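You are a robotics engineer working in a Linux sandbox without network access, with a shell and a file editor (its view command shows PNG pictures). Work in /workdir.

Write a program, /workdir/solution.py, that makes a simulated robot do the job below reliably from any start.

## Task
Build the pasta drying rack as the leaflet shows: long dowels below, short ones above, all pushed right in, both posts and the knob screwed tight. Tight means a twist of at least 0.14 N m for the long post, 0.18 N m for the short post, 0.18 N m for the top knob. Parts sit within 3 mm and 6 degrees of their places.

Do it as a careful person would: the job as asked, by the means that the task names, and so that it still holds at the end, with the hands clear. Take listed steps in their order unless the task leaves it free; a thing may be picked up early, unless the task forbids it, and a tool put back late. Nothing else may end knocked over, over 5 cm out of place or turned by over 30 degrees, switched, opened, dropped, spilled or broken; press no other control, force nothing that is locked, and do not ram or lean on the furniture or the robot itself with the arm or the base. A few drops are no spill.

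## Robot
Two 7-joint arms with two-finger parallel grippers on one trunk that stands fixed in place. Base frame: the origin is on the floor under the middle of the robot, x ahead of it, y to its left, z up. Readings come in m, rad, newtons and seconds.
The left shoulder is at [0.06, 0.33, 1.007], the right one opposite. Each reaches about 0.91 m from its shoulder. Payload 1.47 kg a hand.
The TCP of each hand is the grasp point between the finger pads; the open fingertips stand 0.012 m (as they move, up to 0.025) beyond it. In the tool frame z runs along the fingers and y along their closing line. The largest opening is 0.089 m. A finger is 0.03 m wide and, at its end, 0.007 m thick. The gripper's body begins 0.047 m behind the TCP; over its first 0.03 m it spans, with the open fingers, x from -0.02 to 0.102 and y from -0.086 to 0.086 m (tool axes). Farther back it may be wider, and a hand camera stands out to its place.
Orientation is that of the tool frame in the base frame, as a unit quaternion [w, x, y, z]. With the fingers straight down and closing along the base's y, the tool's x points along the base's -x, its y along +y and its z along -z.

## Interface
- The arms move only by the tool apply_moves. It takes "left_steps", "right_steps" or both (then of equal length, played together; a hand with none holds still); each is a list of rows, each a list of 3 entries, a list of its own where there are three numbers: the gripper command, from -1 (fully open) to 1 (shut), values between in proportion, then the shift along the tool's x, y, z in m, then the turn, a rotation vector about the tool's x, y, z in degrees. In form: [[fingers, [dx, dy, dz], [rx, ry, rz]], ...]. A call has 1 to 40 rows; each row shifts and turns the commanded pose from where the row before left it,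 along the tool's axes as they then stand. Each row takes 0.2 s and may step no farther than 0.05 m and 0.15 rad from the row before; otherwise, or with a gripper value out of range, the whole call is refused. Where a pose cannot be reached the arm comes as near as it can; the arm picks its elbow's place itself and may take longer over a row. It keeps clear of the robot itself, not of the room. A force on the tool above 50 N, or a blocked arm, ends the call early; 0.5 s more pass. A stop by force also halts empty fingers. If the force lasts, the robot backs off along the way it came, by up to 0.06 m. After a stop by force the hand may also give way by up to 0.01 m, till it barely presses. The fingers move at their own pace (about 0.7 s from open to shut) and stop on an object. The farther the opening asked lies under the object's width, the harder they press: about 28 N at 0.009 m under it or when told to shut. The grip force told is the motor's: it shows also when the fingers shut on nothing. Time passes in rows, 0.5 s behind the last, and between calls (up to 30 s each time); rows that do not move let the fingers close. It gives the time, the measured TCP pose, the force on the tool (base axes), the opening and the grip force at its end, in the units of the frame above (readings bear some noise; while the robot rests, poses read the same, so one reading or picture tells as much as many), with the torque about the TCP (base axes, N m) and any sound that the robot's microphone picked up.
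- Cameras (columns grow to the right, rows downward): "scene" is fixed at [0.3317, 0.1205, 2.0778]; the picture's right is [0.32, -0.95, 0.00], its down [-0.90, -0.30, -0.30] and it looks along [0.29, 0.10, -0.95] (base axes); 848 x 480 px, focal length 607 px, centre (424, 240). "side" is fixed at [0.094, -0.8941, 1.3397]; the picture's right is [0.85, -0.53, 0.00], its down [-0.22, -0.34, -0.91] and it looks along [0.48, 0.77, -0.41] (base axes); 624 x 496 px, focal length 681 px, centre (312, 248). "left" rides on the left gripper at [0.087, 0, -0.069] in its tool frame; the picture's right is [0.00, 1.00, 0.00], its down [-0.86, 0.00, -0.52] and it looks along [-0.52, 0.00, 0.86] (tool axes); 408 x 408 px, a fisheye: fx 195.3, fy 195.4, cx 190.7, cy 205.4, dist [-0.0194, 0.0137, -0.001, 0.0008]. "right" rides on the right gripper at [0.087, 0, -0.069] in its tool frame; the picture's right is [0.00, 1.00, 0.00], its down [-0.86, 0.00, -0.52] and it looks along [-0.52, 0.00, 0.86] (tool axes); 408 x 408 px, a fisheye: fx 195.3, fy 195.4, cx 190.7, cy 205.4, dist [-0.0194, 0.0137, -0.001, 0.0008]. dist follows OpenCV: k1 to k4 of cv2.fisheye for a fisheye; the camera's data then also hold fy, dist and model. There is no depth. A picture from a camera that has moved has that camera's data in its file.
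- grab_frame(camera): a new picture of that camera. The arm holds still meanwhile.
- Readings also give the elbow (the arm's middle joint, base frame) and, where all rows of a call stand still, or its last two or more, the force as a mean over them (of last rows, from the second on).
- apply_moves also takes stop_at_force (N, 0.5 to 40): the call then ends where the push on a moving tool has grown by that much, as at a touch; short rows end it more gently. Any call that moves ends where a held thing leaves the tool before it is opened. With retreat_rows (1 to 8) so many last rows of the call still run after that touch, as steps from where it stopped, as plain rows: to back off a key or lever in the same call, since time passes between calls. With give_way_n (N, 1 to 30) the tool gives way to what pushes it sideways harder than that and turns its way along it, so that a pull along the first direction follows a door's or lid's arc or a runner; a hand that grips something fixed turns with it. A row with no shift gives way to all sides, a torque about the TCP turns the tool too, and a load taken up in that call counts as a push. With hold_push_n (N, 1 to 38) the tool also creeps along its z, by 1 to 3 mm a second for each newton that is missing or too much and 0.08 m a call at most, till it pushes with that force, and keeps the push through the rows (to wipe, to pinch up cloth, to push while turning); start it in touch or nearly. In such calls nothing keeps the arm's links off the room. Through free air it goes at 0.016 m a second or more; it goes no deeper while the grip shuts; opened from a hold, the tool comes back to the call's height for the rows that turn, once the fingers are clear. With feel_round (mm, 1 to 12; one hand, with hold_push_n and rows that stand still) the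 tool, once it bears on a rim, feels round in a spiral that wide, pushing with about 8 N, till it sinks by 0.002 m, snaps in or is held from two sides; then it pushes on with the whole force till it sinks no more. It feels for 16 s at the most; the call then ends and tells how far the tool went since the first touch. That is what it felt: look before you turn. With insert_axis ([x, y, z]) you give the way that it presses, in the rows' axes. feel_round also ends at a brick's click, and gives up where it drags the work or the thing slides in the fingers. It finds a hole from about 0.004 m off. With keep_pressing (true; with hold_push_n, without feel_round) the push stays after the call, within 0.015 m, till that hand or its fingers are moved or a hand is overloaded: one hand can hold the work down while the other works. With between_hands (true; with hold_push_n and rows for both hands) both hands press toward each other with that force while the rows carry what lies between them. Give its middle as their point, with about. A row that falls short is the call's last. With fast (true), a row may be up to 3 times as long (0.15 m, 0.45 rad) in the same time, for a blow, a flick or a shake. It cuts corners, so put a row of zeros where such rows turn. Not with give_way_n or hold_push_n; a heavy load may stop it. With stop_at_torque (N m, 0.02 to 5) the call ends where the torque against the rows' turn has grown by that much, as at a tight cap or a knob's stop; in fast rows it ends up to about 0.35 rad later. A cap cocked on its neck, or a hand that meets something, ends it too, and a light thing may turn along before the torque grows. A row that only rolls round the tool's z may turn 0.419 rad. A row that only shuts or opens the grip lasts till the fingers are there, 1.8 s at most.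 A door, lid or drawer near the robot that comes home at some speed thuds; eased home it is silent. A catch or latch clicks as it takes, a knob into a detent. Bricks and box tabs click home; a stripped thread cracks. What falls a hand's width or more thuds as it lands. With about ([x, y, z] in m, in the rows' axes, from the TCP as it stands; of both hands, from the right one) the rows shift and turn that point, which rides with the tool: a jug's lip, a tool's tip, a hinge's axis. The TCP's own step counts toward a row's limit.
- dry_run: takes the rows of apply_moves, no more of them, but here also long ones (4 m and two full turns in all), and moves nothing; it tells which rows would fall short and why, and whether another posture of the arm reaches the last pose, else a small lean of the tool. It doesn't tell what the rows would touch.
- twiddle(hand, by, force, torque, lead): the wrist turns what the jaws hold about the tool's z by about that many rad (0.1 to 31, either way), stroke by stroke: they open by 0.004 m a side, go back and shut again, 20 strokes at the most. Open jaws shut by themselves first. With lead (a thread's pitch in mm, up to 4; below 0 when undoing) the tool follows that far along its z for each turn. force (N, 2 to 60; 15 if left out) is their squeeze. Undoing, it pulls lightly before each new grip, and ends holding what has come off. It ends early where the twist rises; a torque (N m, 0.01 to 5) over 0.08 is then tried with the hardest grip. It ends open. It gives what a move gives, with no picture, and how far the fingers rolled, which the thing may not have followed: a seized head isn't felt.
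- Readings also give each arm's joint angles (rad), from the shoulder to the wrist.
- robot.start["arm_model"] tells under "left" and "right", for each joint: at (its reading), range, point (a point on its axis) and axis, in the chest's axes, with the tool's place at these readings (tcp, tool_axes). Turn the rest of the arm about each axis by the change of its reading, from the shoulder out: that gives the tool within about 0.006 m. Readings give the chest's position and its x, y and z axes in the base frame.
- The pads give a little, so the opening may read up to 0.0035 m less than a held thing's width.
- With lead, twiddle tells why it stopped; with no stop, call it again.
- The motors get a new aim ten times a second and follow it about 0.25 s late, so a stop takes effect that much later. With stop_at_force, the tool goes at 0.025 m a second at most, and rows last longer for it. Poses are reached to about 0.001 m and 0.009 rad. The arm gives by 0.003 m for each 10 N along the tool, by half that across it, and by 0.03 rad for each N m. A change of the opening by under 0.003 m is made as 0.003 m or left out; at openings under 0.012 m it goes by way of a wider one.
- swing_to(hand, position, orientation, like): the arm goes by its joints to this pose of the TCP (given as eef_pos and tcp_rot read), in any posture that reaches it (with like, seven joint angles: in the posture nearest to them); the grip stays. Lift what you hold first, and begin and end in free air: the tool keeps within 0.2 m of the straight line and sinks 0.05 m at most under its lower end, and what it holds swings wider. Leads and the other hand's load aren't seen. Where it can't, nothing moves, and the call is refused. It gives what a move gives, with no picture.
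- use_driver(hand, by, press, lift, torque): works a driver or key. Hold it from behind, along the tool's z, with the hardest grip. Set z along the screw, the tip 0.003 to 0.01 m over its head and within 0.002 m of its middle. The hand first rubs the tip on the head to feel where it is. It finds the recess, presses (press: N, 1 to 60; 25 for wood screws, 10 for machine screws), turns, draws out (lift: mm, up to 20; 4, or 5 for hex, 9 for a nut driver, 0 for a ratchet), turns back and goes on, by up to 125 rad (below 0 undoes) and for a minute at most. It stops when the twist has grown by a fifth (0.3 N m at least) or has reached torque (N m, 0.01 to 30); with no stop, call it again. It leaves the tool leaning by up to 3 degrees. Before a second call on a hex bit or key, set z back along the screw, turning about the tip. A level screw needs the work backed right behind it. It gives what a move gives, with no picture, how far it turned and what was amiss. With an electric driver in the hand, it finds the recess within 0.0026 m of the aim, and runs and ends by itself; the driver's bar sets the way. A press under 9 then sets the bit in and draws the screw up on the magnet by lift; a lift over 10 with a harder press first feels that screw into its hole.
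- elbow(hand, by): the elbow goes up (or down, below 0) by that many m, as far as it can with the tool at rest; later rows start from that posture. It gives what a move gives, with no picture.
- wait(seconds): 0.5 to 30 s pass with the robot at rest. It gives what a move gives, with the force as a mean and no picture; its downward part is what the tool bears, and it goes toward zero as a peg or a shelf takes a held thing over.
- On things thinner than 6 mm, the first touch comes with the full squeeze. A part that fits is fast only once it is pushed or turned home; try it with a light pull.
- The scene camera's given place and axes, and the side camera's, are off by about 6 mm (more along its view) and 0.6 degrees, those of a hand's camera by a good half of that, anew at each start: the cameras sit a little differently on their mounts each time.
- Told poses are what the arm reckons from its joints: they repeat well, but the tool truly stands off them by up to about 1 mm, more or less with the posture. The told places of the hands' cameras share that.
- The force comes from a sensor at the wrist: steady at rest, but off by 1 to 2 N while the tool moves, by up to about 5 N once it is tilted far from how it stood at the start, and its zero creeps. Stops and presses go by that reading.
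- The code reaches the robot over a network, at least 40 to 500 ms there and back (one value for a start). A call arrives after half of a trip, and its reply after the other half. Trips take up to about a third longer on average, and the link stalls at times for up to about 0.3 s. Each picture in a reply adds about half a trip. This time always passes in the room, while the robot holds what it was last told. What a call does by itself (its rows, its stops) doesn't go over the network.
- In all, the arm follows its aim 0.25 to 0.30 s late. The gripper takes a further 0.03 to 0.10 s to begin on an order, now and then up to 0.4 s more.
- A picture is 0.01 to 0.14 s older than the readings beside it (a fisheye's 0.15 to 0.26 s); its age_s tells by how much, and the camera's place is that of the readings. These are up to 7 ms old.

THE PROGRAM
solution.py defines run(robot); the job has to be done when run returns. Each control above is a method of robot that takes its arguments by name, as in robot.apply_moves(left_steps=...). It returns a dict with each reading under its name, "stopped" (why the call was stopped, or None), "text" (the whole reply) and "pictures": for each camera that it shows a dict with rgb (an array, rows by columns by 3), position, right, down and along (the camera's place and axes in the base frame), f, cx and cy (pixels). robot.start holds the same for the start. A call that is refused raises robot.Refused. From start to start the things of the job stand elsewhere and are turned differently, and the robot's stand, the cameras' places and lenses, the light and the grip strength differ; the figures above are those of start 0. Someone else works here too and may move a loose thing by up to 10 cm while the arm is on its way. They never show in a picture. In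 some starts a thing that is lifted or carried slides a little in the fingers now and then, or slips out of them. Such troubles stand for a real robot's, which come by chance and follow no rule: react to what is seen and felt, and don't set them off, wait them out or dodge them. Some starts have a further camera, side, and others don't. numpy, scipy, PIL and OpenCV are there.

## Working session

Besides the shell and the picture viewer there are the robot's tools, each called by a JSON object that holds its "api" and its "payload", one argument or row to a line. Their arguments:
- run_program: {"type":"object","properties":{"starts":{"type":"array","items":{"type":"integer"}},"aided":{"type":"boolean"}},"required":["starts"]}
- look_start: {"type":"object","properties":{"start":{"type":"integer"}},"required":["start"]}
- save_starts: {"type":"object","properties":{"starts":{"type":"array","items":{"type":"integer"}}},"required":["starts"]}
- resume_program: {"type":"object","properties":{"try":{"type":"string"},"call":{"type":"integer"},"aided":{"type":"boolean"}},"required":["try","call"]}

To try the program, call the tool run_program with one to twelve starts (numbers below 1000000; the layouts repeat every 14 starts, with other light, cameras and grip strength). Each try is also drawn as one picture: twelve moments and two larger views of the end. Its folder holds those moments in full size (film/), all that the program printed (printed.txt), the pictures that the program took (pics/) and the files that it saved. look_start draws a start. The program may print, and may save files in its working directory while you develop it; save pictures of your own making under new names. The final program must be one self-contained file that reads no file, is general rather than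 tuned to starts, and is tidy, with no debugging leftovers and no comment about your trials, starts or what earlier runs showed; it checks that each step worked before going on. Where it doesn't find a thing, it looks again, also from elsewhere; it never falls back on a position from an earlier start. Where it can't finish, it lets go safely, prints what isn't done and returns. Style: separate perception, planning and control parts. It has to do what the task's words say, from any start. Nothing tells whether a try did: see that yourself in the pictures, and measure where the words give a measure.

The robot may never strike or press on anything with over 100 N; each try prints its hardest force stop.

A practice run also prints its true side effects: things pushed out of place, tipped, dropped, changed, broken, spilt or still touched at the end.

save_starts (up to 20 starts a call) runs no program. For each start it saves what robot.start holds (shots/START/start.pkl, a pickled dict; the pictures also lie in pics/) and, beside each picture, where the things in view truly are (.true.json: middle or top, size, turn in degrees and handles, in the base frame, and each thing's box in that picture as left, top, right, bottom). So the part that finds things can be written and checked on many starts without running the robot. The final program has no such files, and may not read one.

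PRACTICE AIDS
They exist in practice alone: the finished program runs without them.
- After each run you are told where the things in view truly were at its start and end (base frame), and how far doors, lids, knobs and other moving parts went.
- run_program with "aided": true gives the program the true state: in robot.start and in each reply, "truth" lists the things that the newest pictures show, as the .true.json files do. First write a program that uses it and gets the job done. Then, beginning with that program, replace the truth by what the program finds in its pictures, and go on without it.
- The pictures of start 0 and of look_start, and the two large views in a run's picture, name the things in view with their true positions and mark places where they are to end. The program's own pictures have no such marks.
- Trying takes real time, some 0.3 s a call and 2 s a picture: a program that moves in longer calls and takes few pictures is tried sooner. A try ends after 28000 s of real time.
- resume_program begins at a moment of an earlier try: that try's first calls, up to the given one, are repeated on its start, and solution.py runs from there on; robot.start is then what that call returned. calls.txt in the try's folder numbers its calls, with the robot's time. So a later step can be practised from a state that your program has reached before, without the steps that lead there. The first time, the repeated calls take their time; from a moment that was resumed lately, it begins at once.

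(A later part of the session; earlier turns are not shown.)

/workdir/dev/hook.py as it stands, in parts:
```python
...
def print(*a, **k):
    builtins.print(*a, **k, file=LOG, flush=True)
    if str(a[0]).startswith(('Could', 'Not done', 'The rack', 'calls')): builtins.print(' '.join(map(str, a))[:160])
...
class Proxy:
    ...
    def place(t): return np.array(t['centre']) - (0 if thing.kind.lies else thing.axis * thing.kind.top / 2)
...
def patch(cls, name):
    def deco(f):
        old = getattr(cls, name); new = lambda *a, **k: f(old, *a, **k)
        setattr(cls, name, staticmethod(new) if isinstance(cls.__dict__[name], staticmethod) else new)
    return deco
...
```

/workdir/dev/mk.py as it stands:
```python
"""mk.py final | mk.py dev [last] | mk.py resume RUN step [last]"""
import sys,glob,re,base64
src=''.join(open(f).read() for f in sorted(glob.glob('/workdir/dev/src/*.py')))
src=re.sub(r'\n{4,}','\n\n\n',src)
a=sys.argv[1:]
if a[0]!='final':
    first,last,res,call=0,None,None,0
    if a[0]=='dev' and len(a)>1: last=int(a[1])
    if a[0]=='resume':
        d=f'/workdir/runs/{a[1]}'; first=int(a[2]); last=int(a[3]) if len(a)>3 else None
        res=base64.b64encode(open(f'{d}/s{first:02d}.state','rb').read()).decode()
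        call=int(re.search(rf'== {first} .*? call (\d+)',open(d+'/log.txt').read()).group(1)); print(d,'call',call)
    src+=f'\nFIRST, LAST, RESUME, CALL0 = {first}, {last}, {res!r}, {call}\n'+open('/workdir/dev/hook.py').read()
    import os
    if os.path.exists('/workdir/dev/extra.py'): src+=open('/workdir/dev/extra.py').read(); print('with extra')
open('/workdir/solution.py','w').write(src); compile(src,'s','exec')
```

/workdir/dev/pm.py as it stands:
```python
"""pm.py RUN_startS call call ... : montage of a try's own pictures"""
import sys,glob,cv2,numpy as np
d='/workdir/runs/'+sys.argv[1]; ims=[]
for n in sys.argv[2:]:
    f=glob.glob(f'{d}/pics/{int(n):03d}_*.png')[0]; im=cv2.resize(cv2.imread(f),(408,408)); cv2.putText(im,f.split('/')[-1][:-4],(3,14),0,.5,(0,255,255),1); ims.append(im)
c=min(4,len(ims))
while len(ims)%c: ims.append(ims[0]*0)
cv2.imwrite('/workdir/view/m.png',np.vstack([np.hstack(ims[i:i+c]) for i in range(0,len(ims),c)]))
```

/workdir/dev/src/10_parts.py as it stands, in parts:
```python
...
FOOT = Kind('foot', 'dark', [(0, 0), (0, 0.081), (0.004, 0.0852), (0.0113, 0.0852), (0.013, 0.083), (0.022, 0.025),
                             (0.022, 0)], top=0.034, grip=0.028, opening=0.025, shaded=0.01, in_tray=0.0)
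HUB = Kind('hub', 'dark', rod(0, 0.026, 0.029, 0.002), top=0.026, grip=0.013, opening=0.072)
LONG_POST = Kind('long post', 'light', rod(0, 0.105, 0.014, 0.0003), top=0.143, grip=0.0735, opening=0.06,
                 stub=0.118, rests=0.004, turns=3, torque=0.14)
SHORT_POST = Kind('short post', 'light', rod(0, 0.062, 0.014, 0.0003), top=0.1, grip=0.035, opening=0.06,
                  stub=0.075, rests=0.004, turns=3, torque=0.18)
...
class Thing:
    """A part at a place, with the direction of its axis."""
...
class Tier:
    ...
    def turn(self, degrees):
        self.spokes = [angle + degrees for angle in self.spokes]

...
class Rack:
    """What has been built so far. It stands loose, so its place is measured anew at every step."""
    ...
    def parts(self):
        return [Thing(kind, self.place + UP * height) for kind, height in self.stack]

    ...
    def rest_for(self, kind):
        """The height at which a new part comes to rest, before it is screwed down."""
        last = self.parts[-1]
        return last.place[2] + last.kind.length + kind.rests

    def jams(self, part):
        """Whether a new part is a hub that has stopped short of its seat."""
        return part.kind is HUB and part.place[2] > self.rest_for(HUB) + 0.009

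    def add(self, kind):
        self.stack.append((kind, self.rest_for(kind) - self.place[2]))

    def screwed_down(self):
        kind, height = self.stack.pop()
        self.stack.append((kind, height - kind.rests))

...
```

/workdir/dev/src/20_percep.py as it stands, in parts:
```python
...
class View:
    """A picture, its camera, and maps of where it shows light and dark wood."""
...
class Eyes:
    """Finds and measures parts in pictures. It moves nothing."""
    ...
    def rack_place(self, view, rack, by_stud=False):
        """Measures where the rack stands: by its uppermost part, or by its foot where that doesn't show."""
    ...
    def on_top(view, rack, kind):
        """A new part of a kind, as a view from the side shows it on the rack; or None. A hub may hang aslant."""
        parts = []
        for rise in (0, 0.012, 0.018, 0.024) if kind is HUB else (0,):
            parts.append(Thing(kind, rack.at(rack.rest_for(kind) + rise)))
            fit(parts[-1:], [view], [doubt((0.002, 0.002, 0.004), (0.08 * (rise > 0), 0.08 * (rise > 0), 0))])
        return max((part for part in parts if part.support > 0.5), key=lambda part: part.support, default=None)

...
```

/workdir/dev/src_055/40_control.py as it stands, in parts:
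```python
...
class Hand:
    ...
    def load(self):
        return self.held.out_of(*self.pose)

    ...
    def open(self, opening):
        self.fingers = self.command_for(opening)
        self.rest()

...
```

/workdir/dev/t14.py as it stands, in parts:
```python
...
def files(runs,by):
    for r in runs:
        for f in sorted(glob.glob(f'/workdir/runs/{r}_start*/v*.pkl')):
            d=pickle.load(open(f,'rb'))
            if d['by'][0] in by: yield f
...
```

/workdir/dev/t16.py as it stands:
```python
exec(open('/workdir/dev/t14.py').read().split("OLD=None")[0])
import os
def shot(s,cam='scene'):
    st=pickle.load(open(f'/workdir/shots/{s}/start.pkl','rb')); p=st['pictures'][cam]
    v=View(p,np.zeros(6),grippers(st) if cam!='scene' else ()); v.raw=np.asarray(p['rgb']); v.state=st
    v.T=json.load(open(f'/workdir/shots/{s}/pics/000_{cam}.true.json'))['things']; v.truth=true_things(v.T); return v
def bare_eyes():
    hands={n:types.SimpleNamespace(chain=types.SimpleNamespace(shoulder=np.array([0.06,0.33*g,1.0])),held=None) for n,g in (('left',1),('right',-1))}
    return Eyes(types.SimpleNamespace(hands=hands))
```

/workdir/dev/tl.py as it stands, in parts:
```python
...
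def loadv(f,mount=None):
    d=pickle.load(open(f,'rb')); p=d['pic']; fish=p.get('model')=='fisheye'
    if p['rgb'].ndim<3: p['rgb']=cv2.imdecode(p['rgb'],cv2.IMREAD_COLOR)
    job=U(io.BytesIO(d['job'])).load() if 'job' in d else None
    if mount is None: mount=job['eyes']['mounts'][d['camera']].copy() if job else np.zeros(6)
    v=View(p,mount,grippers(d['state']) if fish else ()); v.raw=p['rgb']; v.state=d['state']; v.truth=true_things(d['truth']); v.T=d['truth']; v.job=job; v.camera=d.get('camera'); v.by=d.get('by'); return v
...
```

```bash
cd /workdir && cat > dev/t36.py <<'E'
exec(open('/workdir/dev/t16.py').read())
# normal hubs
out=[]
for f in files('044 045 047 049 052'.split(),('mount',)):
    try: v=loadv(f)
    except Exception as ex: continue
    r=v.job['job']['rack']
    if r.parts[-1].kind not in (LONG_POST,SHORT_POST): continue
    p=Eyes.on_top(v,r,HUB); T=[t for t in v.truth if t.kind is HUB and np.linalg.norm(t.place[:2]-r.place[:2])<.02 and t.place[2]>r.rest_for(HUB)-.01]
    out.append(('%.0f/%.2f'%((p.place[2]-r.rest_for(HUB))*1000,p.support) if p else 'None')+('' if T else '(absent)'))
print(' '.join(out))
out=[]
for f in files('044 045 047 049 052'.split(),('watch_rack',)):
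    try: v=loadv(f)
    except Exception as ex: continue
    if v.by[1]!='is_on_top': continue
    r=v.job['job']['rack']
    if r.parts[-1].kind not in (LONG_POST,SHORT_POST): continue
    p=Eyes.on_top(v,r,HUB); out.append('%.0f/%.2f'%((p.place[2]-r.rest_for(HUB))*1000,p.support) if p else 'None')
print('is_on_top',' '.join(out))
for n in ('713','723','914'):
    b=f'/workdir/runs/055_start1006/pics/{n}_left'; pic=json.load(open(b+'.json')); pic['rgb']=cv2.imread(b+'.png')[...,::-1]
    v=View(pic,np.zeros(6)); r=Rack(Thing(FOOT,[.607,.154,.74]))
    for k in (LONG_POST,HUB,SHORT_POST): r.add(k); r.screwed_down()
    e=bare_eyes(); e.table_edge=np.array([[0,-1],[2,-1],[2,1],[0,1.]]); r.place=e.rack_place(v,r); p=Eyes.on_top(v,r,HUB)
    print(n,r.place*1000,p and ((p.place[2]-r.rest_for(HUB))*1000,p.support,p.axis.round(2).tolist()))
E
python dev/t36.py
```

```text
4/0.73 1/0.89 2/0.74 -3/0.88 4/0.75 -0/0.85 0/0.70 2/0.90 6/0.75 3/0.85 4/0.69 2/0.76 4/0.74 2/0.80 4/0.67 2/0.86 0/0.70 -1/0.65 3/0.71 1/0.68 -0/0.69 6/0.65 1/0.69 2/0.86 1/0.64 -2/0.78 6/0.76 -2/0.88 4/0.68 -2/0.83 4/0.72 -0/0.86 0/0.70 3/0.88
is_on_top None None None None None None None None None None None None None None
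713 [609.8 149.7 740. ] (np.float64(17.032203807290756), np.float64(0.6081081081081081), [0.06, 0.02, 1.0])
723 [608.3 150.6 740. ] (np.float64(16.02373013898173), np.float64(0.7702702702702703), [0.05, 0.09, 0.99])
914 [609.1 150.6 740. ] (np.float64(16.062494533143344), np.float64(0.8243243243243243), [0.06, 0.1, 0.99])
```

```bash
cd /workdir && sed -i 's/self.rest_for(HUB) + 0.009/self.rest_for(HUB) + 0.01/' dev/src/10_parts.py && cat > dev/extra.py <<'E'

@patch(Job, 'check_load')
def _(old, s, hand):
    v = old(s, hand)
    if hand.held.kind is HUB and not s.tries:
        hand.held.axis = turn('y', 10 if s.spot[1] > 0.06 else -10) @ hand.held.axis; print('    INJECT tilt')
    return v
@patch(Job, 'work_down')
def _(old, s, *a):
    print('    WORK DOWN'); old(s, *a)
E
python dev/mk.py dev 6; rm dev/extra.py
```

```text
with extra
```

{"api": "run_program", "payload": {
  "starts": [8,10],
  "aided": true
}}

```text
start 8: the program ran to its end; ended at 429 s after 293 calls; force stops 0; side effects: none; picture: runs/057_start8/film.png
truly, at the start (base frame, m): drying rack foot middle [0.691, 0.124, 0.757], turned -77.0 degrees; hub middle [0.604, 0.346, 0.758], turned -87.0 degrees; long dowel middle [0.66, 0.414, 0.761], turned -87.0 degrees; long dowel middle [0.657, 0.454, 0.761], turned -87.0 degrees; long dowel middle [0.655, 0.494, 0.761], turned -87.0 degrees; long dowel middle [0.652, 0.534, 0.761], turned -87.0 degrees; hub middle [0.629, -0.053, 0.758], turned -94.0 degrees; short dowel middle [0.685, -0.122, 0.761], turned -94.0 degrees; short dowel middle [0.682, -0.162, 0.761], turned -94.0 degrees; short dowel middle [0.68, -0.202, 0.761], turned -94.0 degrees; short dowel middle [0.677, -0.242, 0.761], turned -94.0 degrees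; long post middle [0.788, 0.362, 0.816], turned -87.0 degrees; short post middle [0.813, -0.07, 0.795], turned -94.0 degrees; top knob middle [0.724, -0.064, 0.763], turned -94.0 degrees; grey rack tray middle [0.708, -0.148, 0.749], turned -94.0 degrees; blue rack tray middle [0.683, 0.441, 0.749], turned -87.0 degrees
truly, at the end (base frame, m): drying rack foot middle [0.596, 0.125, 0.757], turned -76.0 degrees; hub middle [0.596, 0.125, 0.88], turned -176.0 degrees; long dowel middle [0.66, 0.414, 0.761], turned -87.0 degrees; long dowel middle [0.657, 0.454, 0.761], turned -87.0 degrees; long dowel middle [0.655, 0.494, 0.761], turned -87.0 degrees; long dowel middle [0.653, 0.534, 0.761], turned -87.0 degrees; hub middle [0.629, -0.053, 0.758], turned -94.0 degrees; short dowel middle [0.685, -0.122, 0.761], turned -94.0 degrees; short dowel middle [0.682, -0.162, 0.761], turned -94.0 degrees; short dowel middle [0.68, -0.202, 0.761], turned -94.0 degrees; short dowel middle [0.677, -0.242, 0.761], turned -94.0 degrees; long post middle [0.596, 0.125, 0.834], turned -128.0 degrees; short post middle [0.813, -0.07, 0.795], turned -94.0 degrees; top knob middle [0.724, -0.064, 0.763], turned -94.0 degrees
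truly, parts that move: white pizza box left side turns from 90 (shut) to 0 (open) degrees: 0 at the start, 0 to 0 on the way, 0 at the end; white pizza box left front ear turns from 90 (shut) to 0 (open) degrees: -0 at the start, -0 to -0 on the way, -0 at the end
Could not slide a hub onto the long post: the hub does not go on.
The rack is built.
calls 293 t 429.0

start 10: the program ran to its end; ended at 366 s after 256 calls; force stops 0; side effects: none; picture: runs/057_start10/film.png
truly, at the start (base frame, m): drying rack foot middle [0.698, -0.01, 0.757], turned -99.0 degrees; hub middle [0.61, 0.205, 0.758], turned -90.0 degrees; long dowel middle [0.67, 0.27, 0.761], turned -90.0 degrees; long dowel middle [0.67, 0.31, 0.761], turned -90.0 degrees; long dowel middle [0.67, 0.35, 0.761], turned -90.0 degrees; long dowel middle [0.67, 0.39, 0.761], turned -90.0 degrees; hub middle [0.651, -0.197, 0.758], turned -98.0 degrees; short dowel middle [0.702, -0.269, 0.761], turned -98.0 degrees; short dowel middle [0.696, -0.309, 0.761], turned -98.0 degrees; short dowel middle [0.691, -0.348, 0.761], turned -98.0 degrees; short dowel middle [0.686, -0.388, 0.761], turned -98.0 degrees; long post middle [0.795, 0.21, 0.816], turned -90.0 degrees; short post middle [0.834, -0.226, 0.795], turned -98.0 degrees; top knob middle [0.744, -0.214, 0.763], turned -98.0 degrees; blue rack tray middle [0.695, 0.295, 0.749], turned -90.0 degrees
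truly, at the end (base frame, m): drying rack foot middle [0.598, -0.01, 0.757], turned -96.0 degrees; hub middle [0.598, -0.01, 0.88], turned -174.0 degrees; long dowel middle [0.67, 0.27, 0.761], turned -90.0 degrees; long dowel middle [0.67, 0.31, 0.761], turned -90.0 degrees; long dowel middle [0.67, 0.35, 0.761], turned -90.0 degrees; long dowel middle [0.67, 0.39, 0.761], turned -90.0 degrees; hub middle [0.651, -0.197, 0.758], turned -98.0 degrees; short dowel middle [0.702, -0.269, 0.761], turned -98.0 degrees; short dowel middle [0.696, -0.309, 0.761], turned -98.0 degrees; short dowel middle [0.691, -0.348, 0.761], turned -98.0 degrees; short dowel middle [0.686, -0.388, 0.761], turned -98.0 degrees; long post middle [0.598, -0.01, 0.834], turned -118.0 degrees; short post middle [0.834, -0.226, 0.795], turned -98.0 degrees; top knob middle [0.744, -0.214, 0.763], turned -98.0 degrees; juice glass middle [0.6, 0.8, 0.945], turned -90.0 degrees
truly, parts that move: white pizza box left side turns from 90 (shut) to 0 (open) degrees: 0 at the start, 0 to 0 on the way, 0 at the end; white pizza box left front ear turns from 90 (shut) to 0 (open) degrees: -0 at the start, -0 to -0 on the way, -0 at the end
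The rack is built.
calls 256 t 366.0
```

```bash
cd /workdir; for s in 8 10; do sed -n '/^== 4 /,/^== 5 /p' runs/057_start$s/log.txt | cut -c1-150; done
```

```text
== 4 slide a hub onto the long post call 181 t 273 cpu 8
    grasp left h 62 p 45 skew 0 along 0.013 flaw 0.010
   track #23 hub err [-2.2  1.4 -0.4]
   track #24 hub err [-1.5  1.5 -0.5]
    rack #25 [598 125] [1.  1.2]
    rack #26 [598 125] [0.8 1.5]
    load moved [ 0.1 -0.7 -0.1]    #26 hub sup 0.70 err [ 0.   0.8 -0.8]
    INJECT tilt
    guarded l stop short by [-0.1  0.5 31.2] F [-1.6  0.8 -0.3]
    guarded l stop short by [ 0.   0.5 44.7] F [-1.2  0.6 -0.4]
    guarded l stop short by [-0.1 -1.2 31.1] F [-0.8 -0.8 -0.2]
    guarded l stop short by [ 0.6 -0.2 47.3] F [-0.6  0.3  0.5]
    guarded l stop short by [ 0.3  1.5 31. ] F [-0.9  0.5 -0.4]
    guarded l stop short by [-1.1 -0.8 35.6] F [-0.8  0.1  0.7]
    guarded l stop short by [-0.3  0.9 32.7] F [-1.6  0.6  0.8]
Could not slide a hub onto the long post: the hub does not go on.
== 4 slide a hub onto the long post call 248 t 367 cpu 9
    rack #27 [596 125] [1.  0.7]
    rack #28 [596 125] [1.6 1.5]
    load moved [ 0.6 -0.4  0.1]    #28 hub sup 0.62 err [ 0.5  0.6 -0.6] lean 5.6 TILT 10
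    guarded l stop short by [-0.1  0.4 15.4] F [-1.   0.3 -0.8]
   on #29 hub sup 0.72 err [0.8 0.6 0.1]
== 5 turn a hole of that hub to the side call 264 t 390 cpu 9
== 4 slide a hub onto the long post call 180 t 264 cpu 7
   track #23 hub err [ 1.3  0.4 -0.7]
   track #24 hub err [-0.8  0.5 -0.6]
    rack #25 [598 -10] [-0.   1.1]
    rack #26 [598 -10] [1.3 0.9]
    load moved [-0.2 -0.4 -0.5]    #26 hub sup 0.56 err [-0.3  1.3 -0.9]
    INJECT tilt
    guarded l stop short by [ 0.5 -0.2 27.4] F [ 1.2 -0.8 -0.2]
   on #27 hub sup 0.64 err [ 0.9  0.4 -0.7]
== 5 turn a hole of that hub to the side call 221 t 320 cpu 8
```

```bash
cd /workdir && ls dev/extra.py 2>&1; python dev/mk.py final && cp -r dev/src dev/src_058 && cp solution.py dev/final_058.py
```

```text
ls: cannot access 'dev/extra.py': No such file or directory
```

{"api": "run_program", "payload": {
  "starts": [1008,1009,1010,1011,1012,1013],
  "aided": false
}}

```text
start 1008: the program ran to its end; ended at 1705 s after 1261 calls; force stops 0; side effects: none; picture: runs/058_start1008/film.png
truly, at the start (base frame, m): drying rack foot middle [0.687, 0.19, 0.757], turned 170.0 degrees; hub middle [0.599, 0.401, 0.758], turned -92.0 degrees; long dowel middle [0.661, 0.464, 0.761], turned -92.0 degrees; long dowel middle [0.663, 0.504, 0.761], turned -92.0 degrees; long dowel middle [0.664, 0.544, 0.761], turned -92.0 degrees; long dowel middle [0.666, 0.584, 0.761], turned -92.0 degrees; hub middle [0.644, -0.01, 0.758], turned -84.0 degrees; short dowel middle [0.71, -0.069, 0.761], turned -84.0 degrees; short dowel middle [0.714, -0.108, 0.761], turned -84.0 degrees; short dowel middle [0.718, -0.148, 0.761], turned -84.0 degrees; short dowel middle [0.722, -0.188, 0.761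], turned -84.0 degrees; long post middle [0.784, 0.4, 0.816], turned -92.0 degrees; short post middle [0.829, 0.003, 0.795], turned -84.0 degrees; top knob middle [0.739, -0.005, 0.763], turned -84.0 degrees; grey rack tray middle [0.738, -0.091, 0.749], turned -84.0 degrees
truly, at the end (base frame, m): drying rack foot middle [0.608, 0.185, 0.757], turned 176.0 degrees; hub middle [0.608, 0.185, 0.88], turned 144.0 degrees; long dowel middle [0.662, 0.254, 0.878], turned 142.0 degrees; long dowel middle [0.678, 0.131, 0.878], turned 52.0 degrees; long dowel middle [0.555, 0.114, 0.879], turned -37.0 degrees; long dowel middle [0.538, 0.239, 0.879], turned -128.0 degrees; hub middle [0.608, 0.185, 0.968], turned 101.0 degrees; short dowel middle [0.675, 0.199, 0.969], turned 101.0 degrees; short dowel middle [0.596, 0.252, 0.968], turned -170.0 degrees; short dowel middle [0.541, 0.172, 0.967], turned -79.0 degrees; short dowel middle [0.623, 0.119, 0.968], turned 13.0 degrees; long post middle [0.608, 0.185, 0.834], turned -132.0 degrees; short post middle [0.608, 0.185, 0.943], turned -76.0 degrees; top knob middle [0.608, 0.185, 0.999], turned -76.0 degrees
The rack is built.

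start 1009: the program ran to its end; ended at 1943 s after 1213 calls; force stops 0; side effects: none; picture: runs/058_start1009/film.png
truly, at the start (base frame, m): drying rack foot middle [0.702, 0.139, 0.757], turned -87.0 degrees; hub middle [0.617, 0.328, 0.758], turned -86.0 degrees; long dowel middle [0.672, 0.397, 0.761], turned -86.0 degrees; long dowel middle [0.669, 0.437, 0.761], turned -86.0 degrees; long dowel middle [0.667, 0.477, 0.761], turned -86.0 degrees; long dowel middle [0.664, 0.517, 0.761], turned -86.0 degrees; hub middle [0.61, -0.055, 0.758], turned -90.0 degrees; short dowel middle [0.67, -0.12, 0.761], turned -90.0 degrees; short dowel middle [0.67, -0.16, 0.761], turned -90.0 degrees; short dowel middle [0.67, -0.2, 0.761], turned -90.0 degrees; short dowel middle [0.67, -0.24, 0.761], turned -90.0 degrees; long post middle [0.801, 0.346, 0.816], turned -86.0 degrees; short post middle [0.795, -0.06, 0.795], turned -90.0 degrees; top knob middle [0.705, -0.06, 0.763], turned -90.0 degrees; blue rack tray middle [0.695, 0.424, 0.749], turned -86.0 degrees
truly, at the end (base frame, m): drying rack foot middle [0.597, 0.127, 0.757], turned -81.0 degrees; hub middle [0.597, 0.127, 0.88], turned 137.0 degrees; long dowel middle [0.658, 0.19, 0.877], turned 135.0 degrees; long dowel middle [0.659, 0.065, 0.878], turned 45.0 degrees; long dowel middle [0.537, 0.062, 0.878], turned -43.0 degrees; long dowel middle [0.534, 0.189, 0.879], turned -135.0 degrees; hub middle [0.596, 0.127, 0.968], turned 1.0 degrees; short dowel middle [0.665, 0.127, 0.968], turned 90.0 degrees; short dowel middle [0.595, 0.195, 0.967], turned -179.0 degrees; short dowel middle [0.528, 0.126, 0.967], turned -89.0 degrees; short dowel middle [0.599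, 0.059, 0.967], turned 2.0 degrees; long post middle [0.597, 0.127, 0.834], turned -119.0 degrees; short post middle [0.597, 0.127, 0.943], turned -83.0 degrees; top knob middle [0.597, 0.127, 0.999], turned -114.0 degrees
Could not push short dowel 4 in: the dowel does not go home.
The rack is built.

start 1010: the program ran to its end; ended at 2006 s after 1583 calls; force stops 0; side effects: none; picture: runs/058_start1010/film.png
truly, at the start (base frame, m): drying rack foot middle [0.696, 0.122, 0.757], turned -79.0 degrees; hub middle [0.626, 0.318, 0.758], turned -88.0 degrees; long dowel middle [0.684, 0.385, 0.761], turned -88.0 degrees; long dowel middle [0.682, 0.425, 0.761], turned -88.0 degrees; long dowel middle [0.681, 0.465, 0.761], turned -88.0 degrees; long dowel middle [0.679, 0.505, 0.761], turned -88.0 degrees; hub middle [0.676, -0.05, 0.758], turned -94.0 degrees; short dowel middle [0.731, -0.119, 0.761], turned -94.0 degrees; short dowel middle [0.729, -0.159, 0.761], turned -94.0 degrees; short dowel middle [0.726, -0.199, 0.761], turned -94.0 degrees; short dowel middle [0.723, -0.238, 0.761], turned -94.0 degrees; long post middle [0.811, 0.33, 0.816], turned -88.0 degrees; short post middle [0.86, -0.067, 0.795], turned -94.0 degrees; top knob middle [0.77, -0.061, 0.763], turned -94.0 degrees; grey rack tray middle [0.755, -0.145, 0.749], turned -94.0 degrees
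truly, at the end (base frame, m): drying rack foot middle [0.602, 0.129, 0.757], turned -58.0 degrees; hub middle [0.602, 0.129, 0.88], turned 149.0 degrees; long dowel middle [0.647, 0.205, 0.877], turned 149.0 degrees; long dowel middle [0.676, 0.082, 0.879], turned 57.0 degrees; long dowel middle [0.557, 0.053, 0.877], turned -31.0 degrees; long dowel middle [0.528, 0.177, 0.879], turned -123.0 degrees; hub middle [0.603, 0.129, 0.968], turned -93.0 degrees; short dowel middle [0.601, 0.061, 0.969], turned -1.0 degrees; short dowel middle [0.606, 0.197, 0.968], turned 177.0 degrees; short dowel middle [0.535, 0.132, 0.968], turned -92.0 degrees; short dowel middle [0.655, -0.138, 0.75], turned 0.0 degrees; long post middle [0.602, 0.129, 0.834], turned -108.0 degrees; short post middle [0.602, 0.129, 0.943], turned -70.0 degrees; top knob middle [0.771, -0.063, 0.763], turned -94.0 degrees
Could not push long dowel 2 in: the dowel does not find the hole.
Could not push short dowel 2 in: the dowel does not find the hole.
Could not push short dowel 2 in: the dowel does not find the hole.
Could not push short dowel 2 in: the dowel does not go home.
Could not push short dowel 4 in: the right camera sees no hole in the hub.
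Could not push short dowel 4 in: the right camera sees no hole in the hub.
Could not push short dowel 4 in: the right camera sees no hole in the hub.
Could not push short dowel 4 in: the right camera sees no hole in the hub.
Could not push short dowel 4 in: the right camera sees no hole in the hub.
Could not push short dowel 4 in: the right camera sees no hole in the hub.
Not done: push short dowel 4 in; turn the hub on; stagger the tiers; set the top knob on; see that the tiers are still staggered; screw the top knob tight

start 1011: the program ran to its end; ended at 1469 s after 1222 calls; force stops 0; side effects: none; picture: runs/058_start1011/film.png
truly, at the start (base frame, m): drying rack foot middle [0.703, -0.012, 0.757], turned 43.0 degrees; hub middle [0.62, 0.205, 0.758], turned -88.0 degrees; long dowel middle [0.678, 0.272, 0.761], turned -88.0 degrees; long dowel middle [0.677, 0.312, 0.761], turned -88.0 degrees; long dowel middle [0.676, 0.352, 0.761], turned -88.0 degrees; long dowel middle [0.675, 0.392, 0.761], turned -88.0 degrees; hub middle [0.61, -0.205, 0.758], turned -90.0 degrees; short dowel middle [0.67, -0.27, 0.761], turned -90.0 degrees; short dowel middle [0.67, -0.31, 0.761], turned -90.0 degrees; short dowel middle [0.67, -0.35, 0.761], turned -90.0 degrees; short dowel middle [0.67, -0.39, 0.761], turned -90.0 degrees; long post middle [0.805, 0.216, 0.816], turned -88.0 degrees; short post middle [0.795, -0.21, 0.795], turned -90.0 degrees; top knob middle [0.705, -0.21, 0.763], turned -90.0 degrees; blue rack tray middle [0.702, 0.298, 0.749], turned -88.0 degrees
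truly, at the end (base frame, m): drying rack foot middle [0.605, -0.007, 0.757], turned 55.0 degrees; hub middle [0.605, -0.007, 0.88], turned 140.0 degrees; long dowel middle [0.66, 0.061, 0.879], turned 141.0 degrees; long dowel middle [0.672, -0.065, 0.879], turned 50.0 degrees; long dowel middle [0.549, -0.075, 0.879], turned -39.0 degrees; long dowel middle [0.538, 0.05, 0.879], turned -131.0 degrees; hub middle [0.605, -0.008, 0.968], turned 95.0 degrees; short dowel middle [0.672, -0.002, 0.968], turned 95.0 degrees; short dowel middle [0.598, 0.06, 0.967], turned -175.0 degrees; short dowel middle [0.537, -0.015, 0.968], turned -83.0 degrees; short dowel middle [0.612, -0.075, 0.968], turned 7.0 degrees; long post middle [0.605, -0.007, 0.834], turned -107.0 degrees; short post middle [0.605, -0.007, 0.943], turned -84.0 degrees; top knob middle [0.605, -0.007, 0.999], turned -78.0 degrees
Could not push short dowel 1 in: the dowel does not go home.
The rack is built.

start 1012: the program ran to its end; ended at 1357 s after 1146 calls; force stops 0; side effects: none; picture: runs/058_start1012/film.png
truly, at the start (base frame, m): drying rack foot middle [0.709, 0.187, 0.757], turned 137.0 degrees; hub middle [0.624, 0.386, 0.758], turned -93.0 degrees; long dowel middle [0.688, 0.448, 0.761], turned -93.0 degrees; long dowel middle [0.69, 0.488, 0.761], turned -93.0 degrees; long dowel middle [0.693, 0.528, 0.761], turned -93.0 degrees; long dowel middle [0.695, 0.568, 0.761], turned -93.0 degrees; hub middle [0.619, -0.006, 0.758], turned -90.0 degrees; short dowel middle [0.678, -0.072, 0.761], turned -90.0 degrees; short dowel middle [0.678, -0.112, 0.761], turned -90.0 degrees; short dowel middle [0.678, -0.152, 0.761], turned -90.0 degrees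; short dowel middle [0.677, -0.192, 0.761], turned -90.0 degrees; long post middle [0.809, 0.381, 0.816], turned -93.0 degrees; short post middle [0.804, -0.013, 0.795], turned -90.0 degrees; top knob middle [0.714, -0.012, 0.763], turned -90.0 degrees
truly, at the end (base frame, m): drying rack foot middle [0.606, 0.176, 0.757], turned 128.0 degrees; hub middle [0.606, 0.176, 0.88], turned 125.0 degrees; long dowel middle [0.678, 0.227, 0.878], turned 126.0 degrees; long dowel middle [0.657, 0.104, 0.878], turned 35.0 degrees; long dowel middle [0.536, 0.123, 0.878], turned -53.0 degrees; long dowel middle [0.555, 0.247, 0.879], turned -145.0 degrees; hub middle [0.606, 0.176, 0.968], turned -7.0 degrees; short dowel middle [0.674, 0.169, 0.967], turned 84.0 degrees; short dowel middle [0.614, 0.244, 0.968], turned 174.0 degrees; short dowel middle [0.539, 0.184, 0.968], turned -96.0 degrees; short dowel middle [0.598, 0.109, 0.968], turned -7.0 degrees; long post middle [0.606, 0.176, 0.834], turned -148.0 degrees; short post middle [0.606, 0.176, 0.943], turned -96.0 degrees; top knob middle [0.606, 0.176, 0.999], turned -142.0 degrees
Could not push short dowel 2 in: the dowel does not show in the hub.
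The rack is built.

start 1013: the program ran to its end; ended at 1654 s after 1191 calls; force stops 0; side effects: none; picture: runs/058_start1013/film.png
truly, at the start (base frame, m): drying rack foot middle [0.687, 0.186, 0.757], turned -92.0 degrees; hub middle [0.613, 0.412, 0.758], turned -98.0 degrees; long dowel middle [0.681, 0.468, 0.761], turned -98.0 degrees; long dowel middle [0.687, 0.508, 0.761], turned -98.0 degrees; long dowel middle [0.692, 0.547, 0.761], turned -98.0 degrees; long dowel middle [0.698, 0.587, 0.761], turned -98.0 degrees; hub middle [0.608, -0.013, 0.758], turned -87.0 degrees; short dowel middle [0.671, -0.075, 0.761], turned -87.0 degrees; short dowel middle [0.673, -0.115, 0.761], turned -87.0 degrees; short dowel middle [0.675, -0.155, 0.761], turned -87.0 degrees; short dowel middle [0.677, -0.195, 0.761], turned -87.0 degrees; long post middle [0.797, 0.391, 0.816], turned -98.0 degrees; short post middle [0.793, -0.009, 0.795], turned -87.0 degrees; top knob middle [0.703, -0.013, 0.763], turned -87.0 degrees
truly, at the end (base frame, m): drying rack foot middle [0.607, 0.178, 0.757], turned -95.0 degrees; hub middle [0.607, 0.178, 0.88], turned 138.0 degrees; long dowel middle [0.667, 0.242, 0.878], turned 136.0 degrees; long dowel middle [0.67, 0.117, 0.878], turned 46.0 degrees; long dowel middle [0.548, 0.113, 0.879], turned -42.0 degrees; long dowel middle [0.543, 0.239, 0.878], turned -134.0 degrees; hub middle [0.607, 0.178, 0.968], turned 95.0 degrees; short dowel middle [0.675, 0.182, 0.968], turned 93.0 degrees; short dowel middle [0.602, 0.246, 0.968], turned -176.0 degrees; short dowel middle [0.539, 0.173, 0.968], turned -86.0 degrees; short dowel middle [0.613, 0.11, 0.967], turned 6.0 degrees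; long post middle [0.607, 0.178, 0.834], turned -146.0 degrees; short post middle [0.607, 0.178, 0.943], turned -99.0 degrees; top knob middle [0.607, 0.178, 0.999], turned -97.0 degrees
The rack is built.
```

```bash
cd /workdir; ls runs/058_start1010/pics | grep png | sort -n | tail -40 | tr '\n' ' '; P=$(ls runs/058_start1010/pics | grep png | sort -n | tail -30 | head -16 | cut -d_ -f1); python dev/pm.py 058_start1010 $P
```

```text
1336_right.png 1340_left.png 1348_right.png 1358_right.png 1370_right.png 1373_right.png 1389_right.png 1391_left.png 1394_right.png 1398_left.png 1405_right.png 1427_right.png 1437_right.png 1440_right.png 1452_right.png 1455_right.png 1470_right.png 1472_left.png 1487_right.png 1490_left.png 1505_right.png 1507_left.png 1528_scene.png 1534_left.png 1538_left.png 1541_left.png 1549_right.png 1554_right.png 1559_right.png 1564_right.png 1569_right.png 1574_right.png 1579_right.png 1582_right.png 1596_right.png 1598_left.png 1614_right.png 1616_left.png 1631_right.png 1633_left.png 
```

View /workdir/view/m.png

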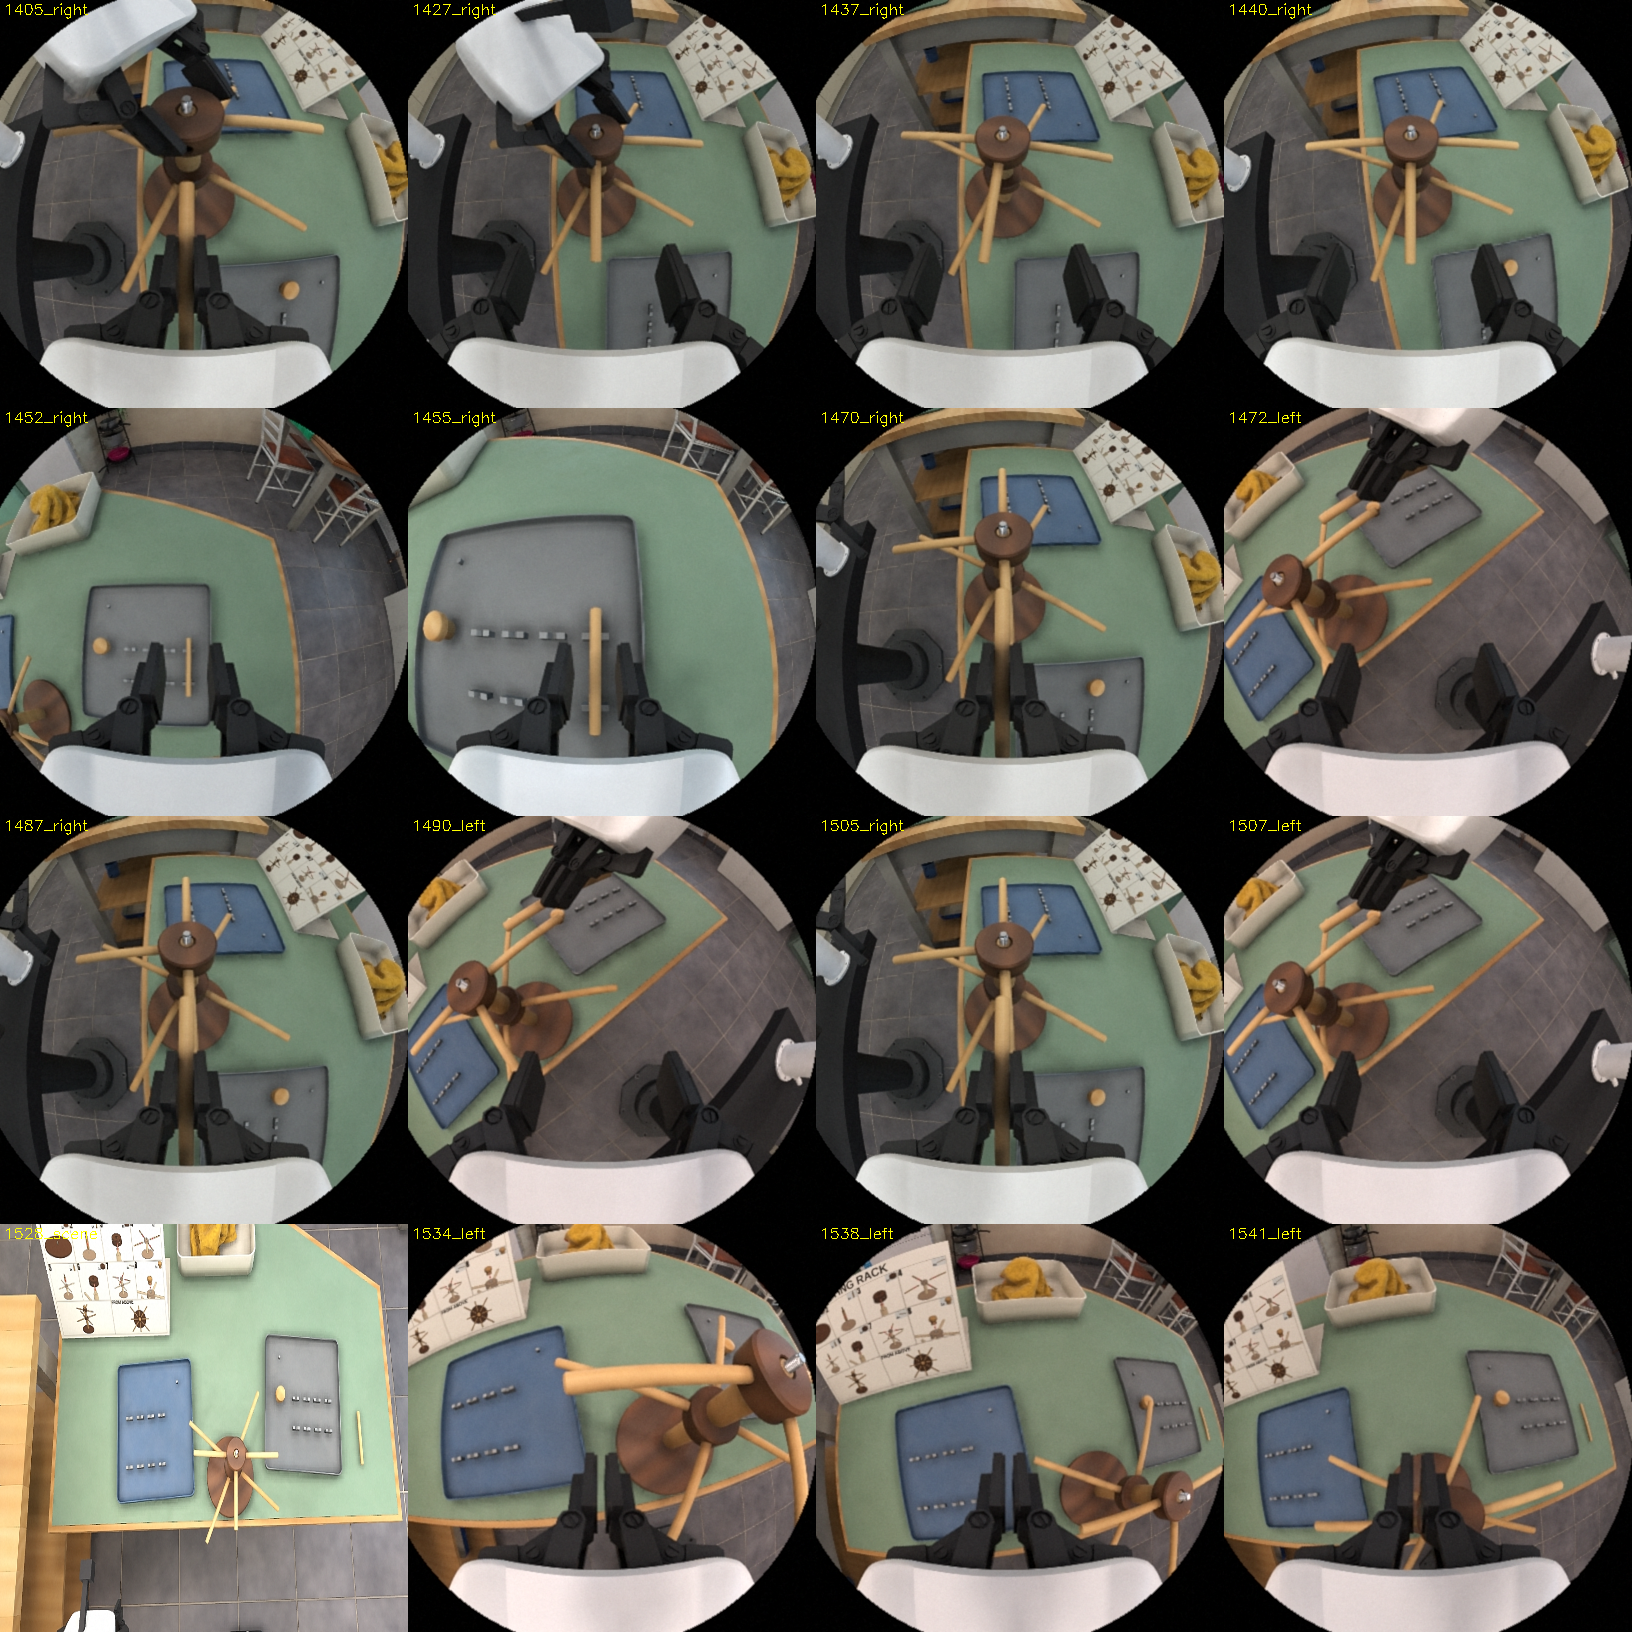

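```bash
cd /workdir && ls runs/058_start1010/pics | grep png | sort -n | tail -78 | head -42 | tr '\n' ' '; P=$(ls runs/058_start1010/pics | grep png | sort -n | tail -66 | head -26 | grep right | head -16 | cut -d_ -f1); python dev/pm.py 058_start1010 $P
```

```text
926_right.png 929_right.png 947_right.png 949_left.png 952_right.png 956_left.png 963_right.png 988_right.png 991_right.png 1019_right.png 1029_right.png 1033_right.png 1046_right.png 1049_right.png 1066_right.png 1068_left.png 1071_right.png 1075_left.png 1082_right.png 1138_right.png 1141_left.png 1144_right.png 1149_left.png 1156_right.png 1206_right.png 1208_left.png 1211_right.png 1215_left.png 1221_right.png 1243_right.png 1246_right.png 1277_right.png 1287_right.png 1290_right.png 1301_left.png 1314_left.png 1320_right.png 1323_right.png 1336_right.png 1340_left.png 1348_right.png 1358_right.png 
```

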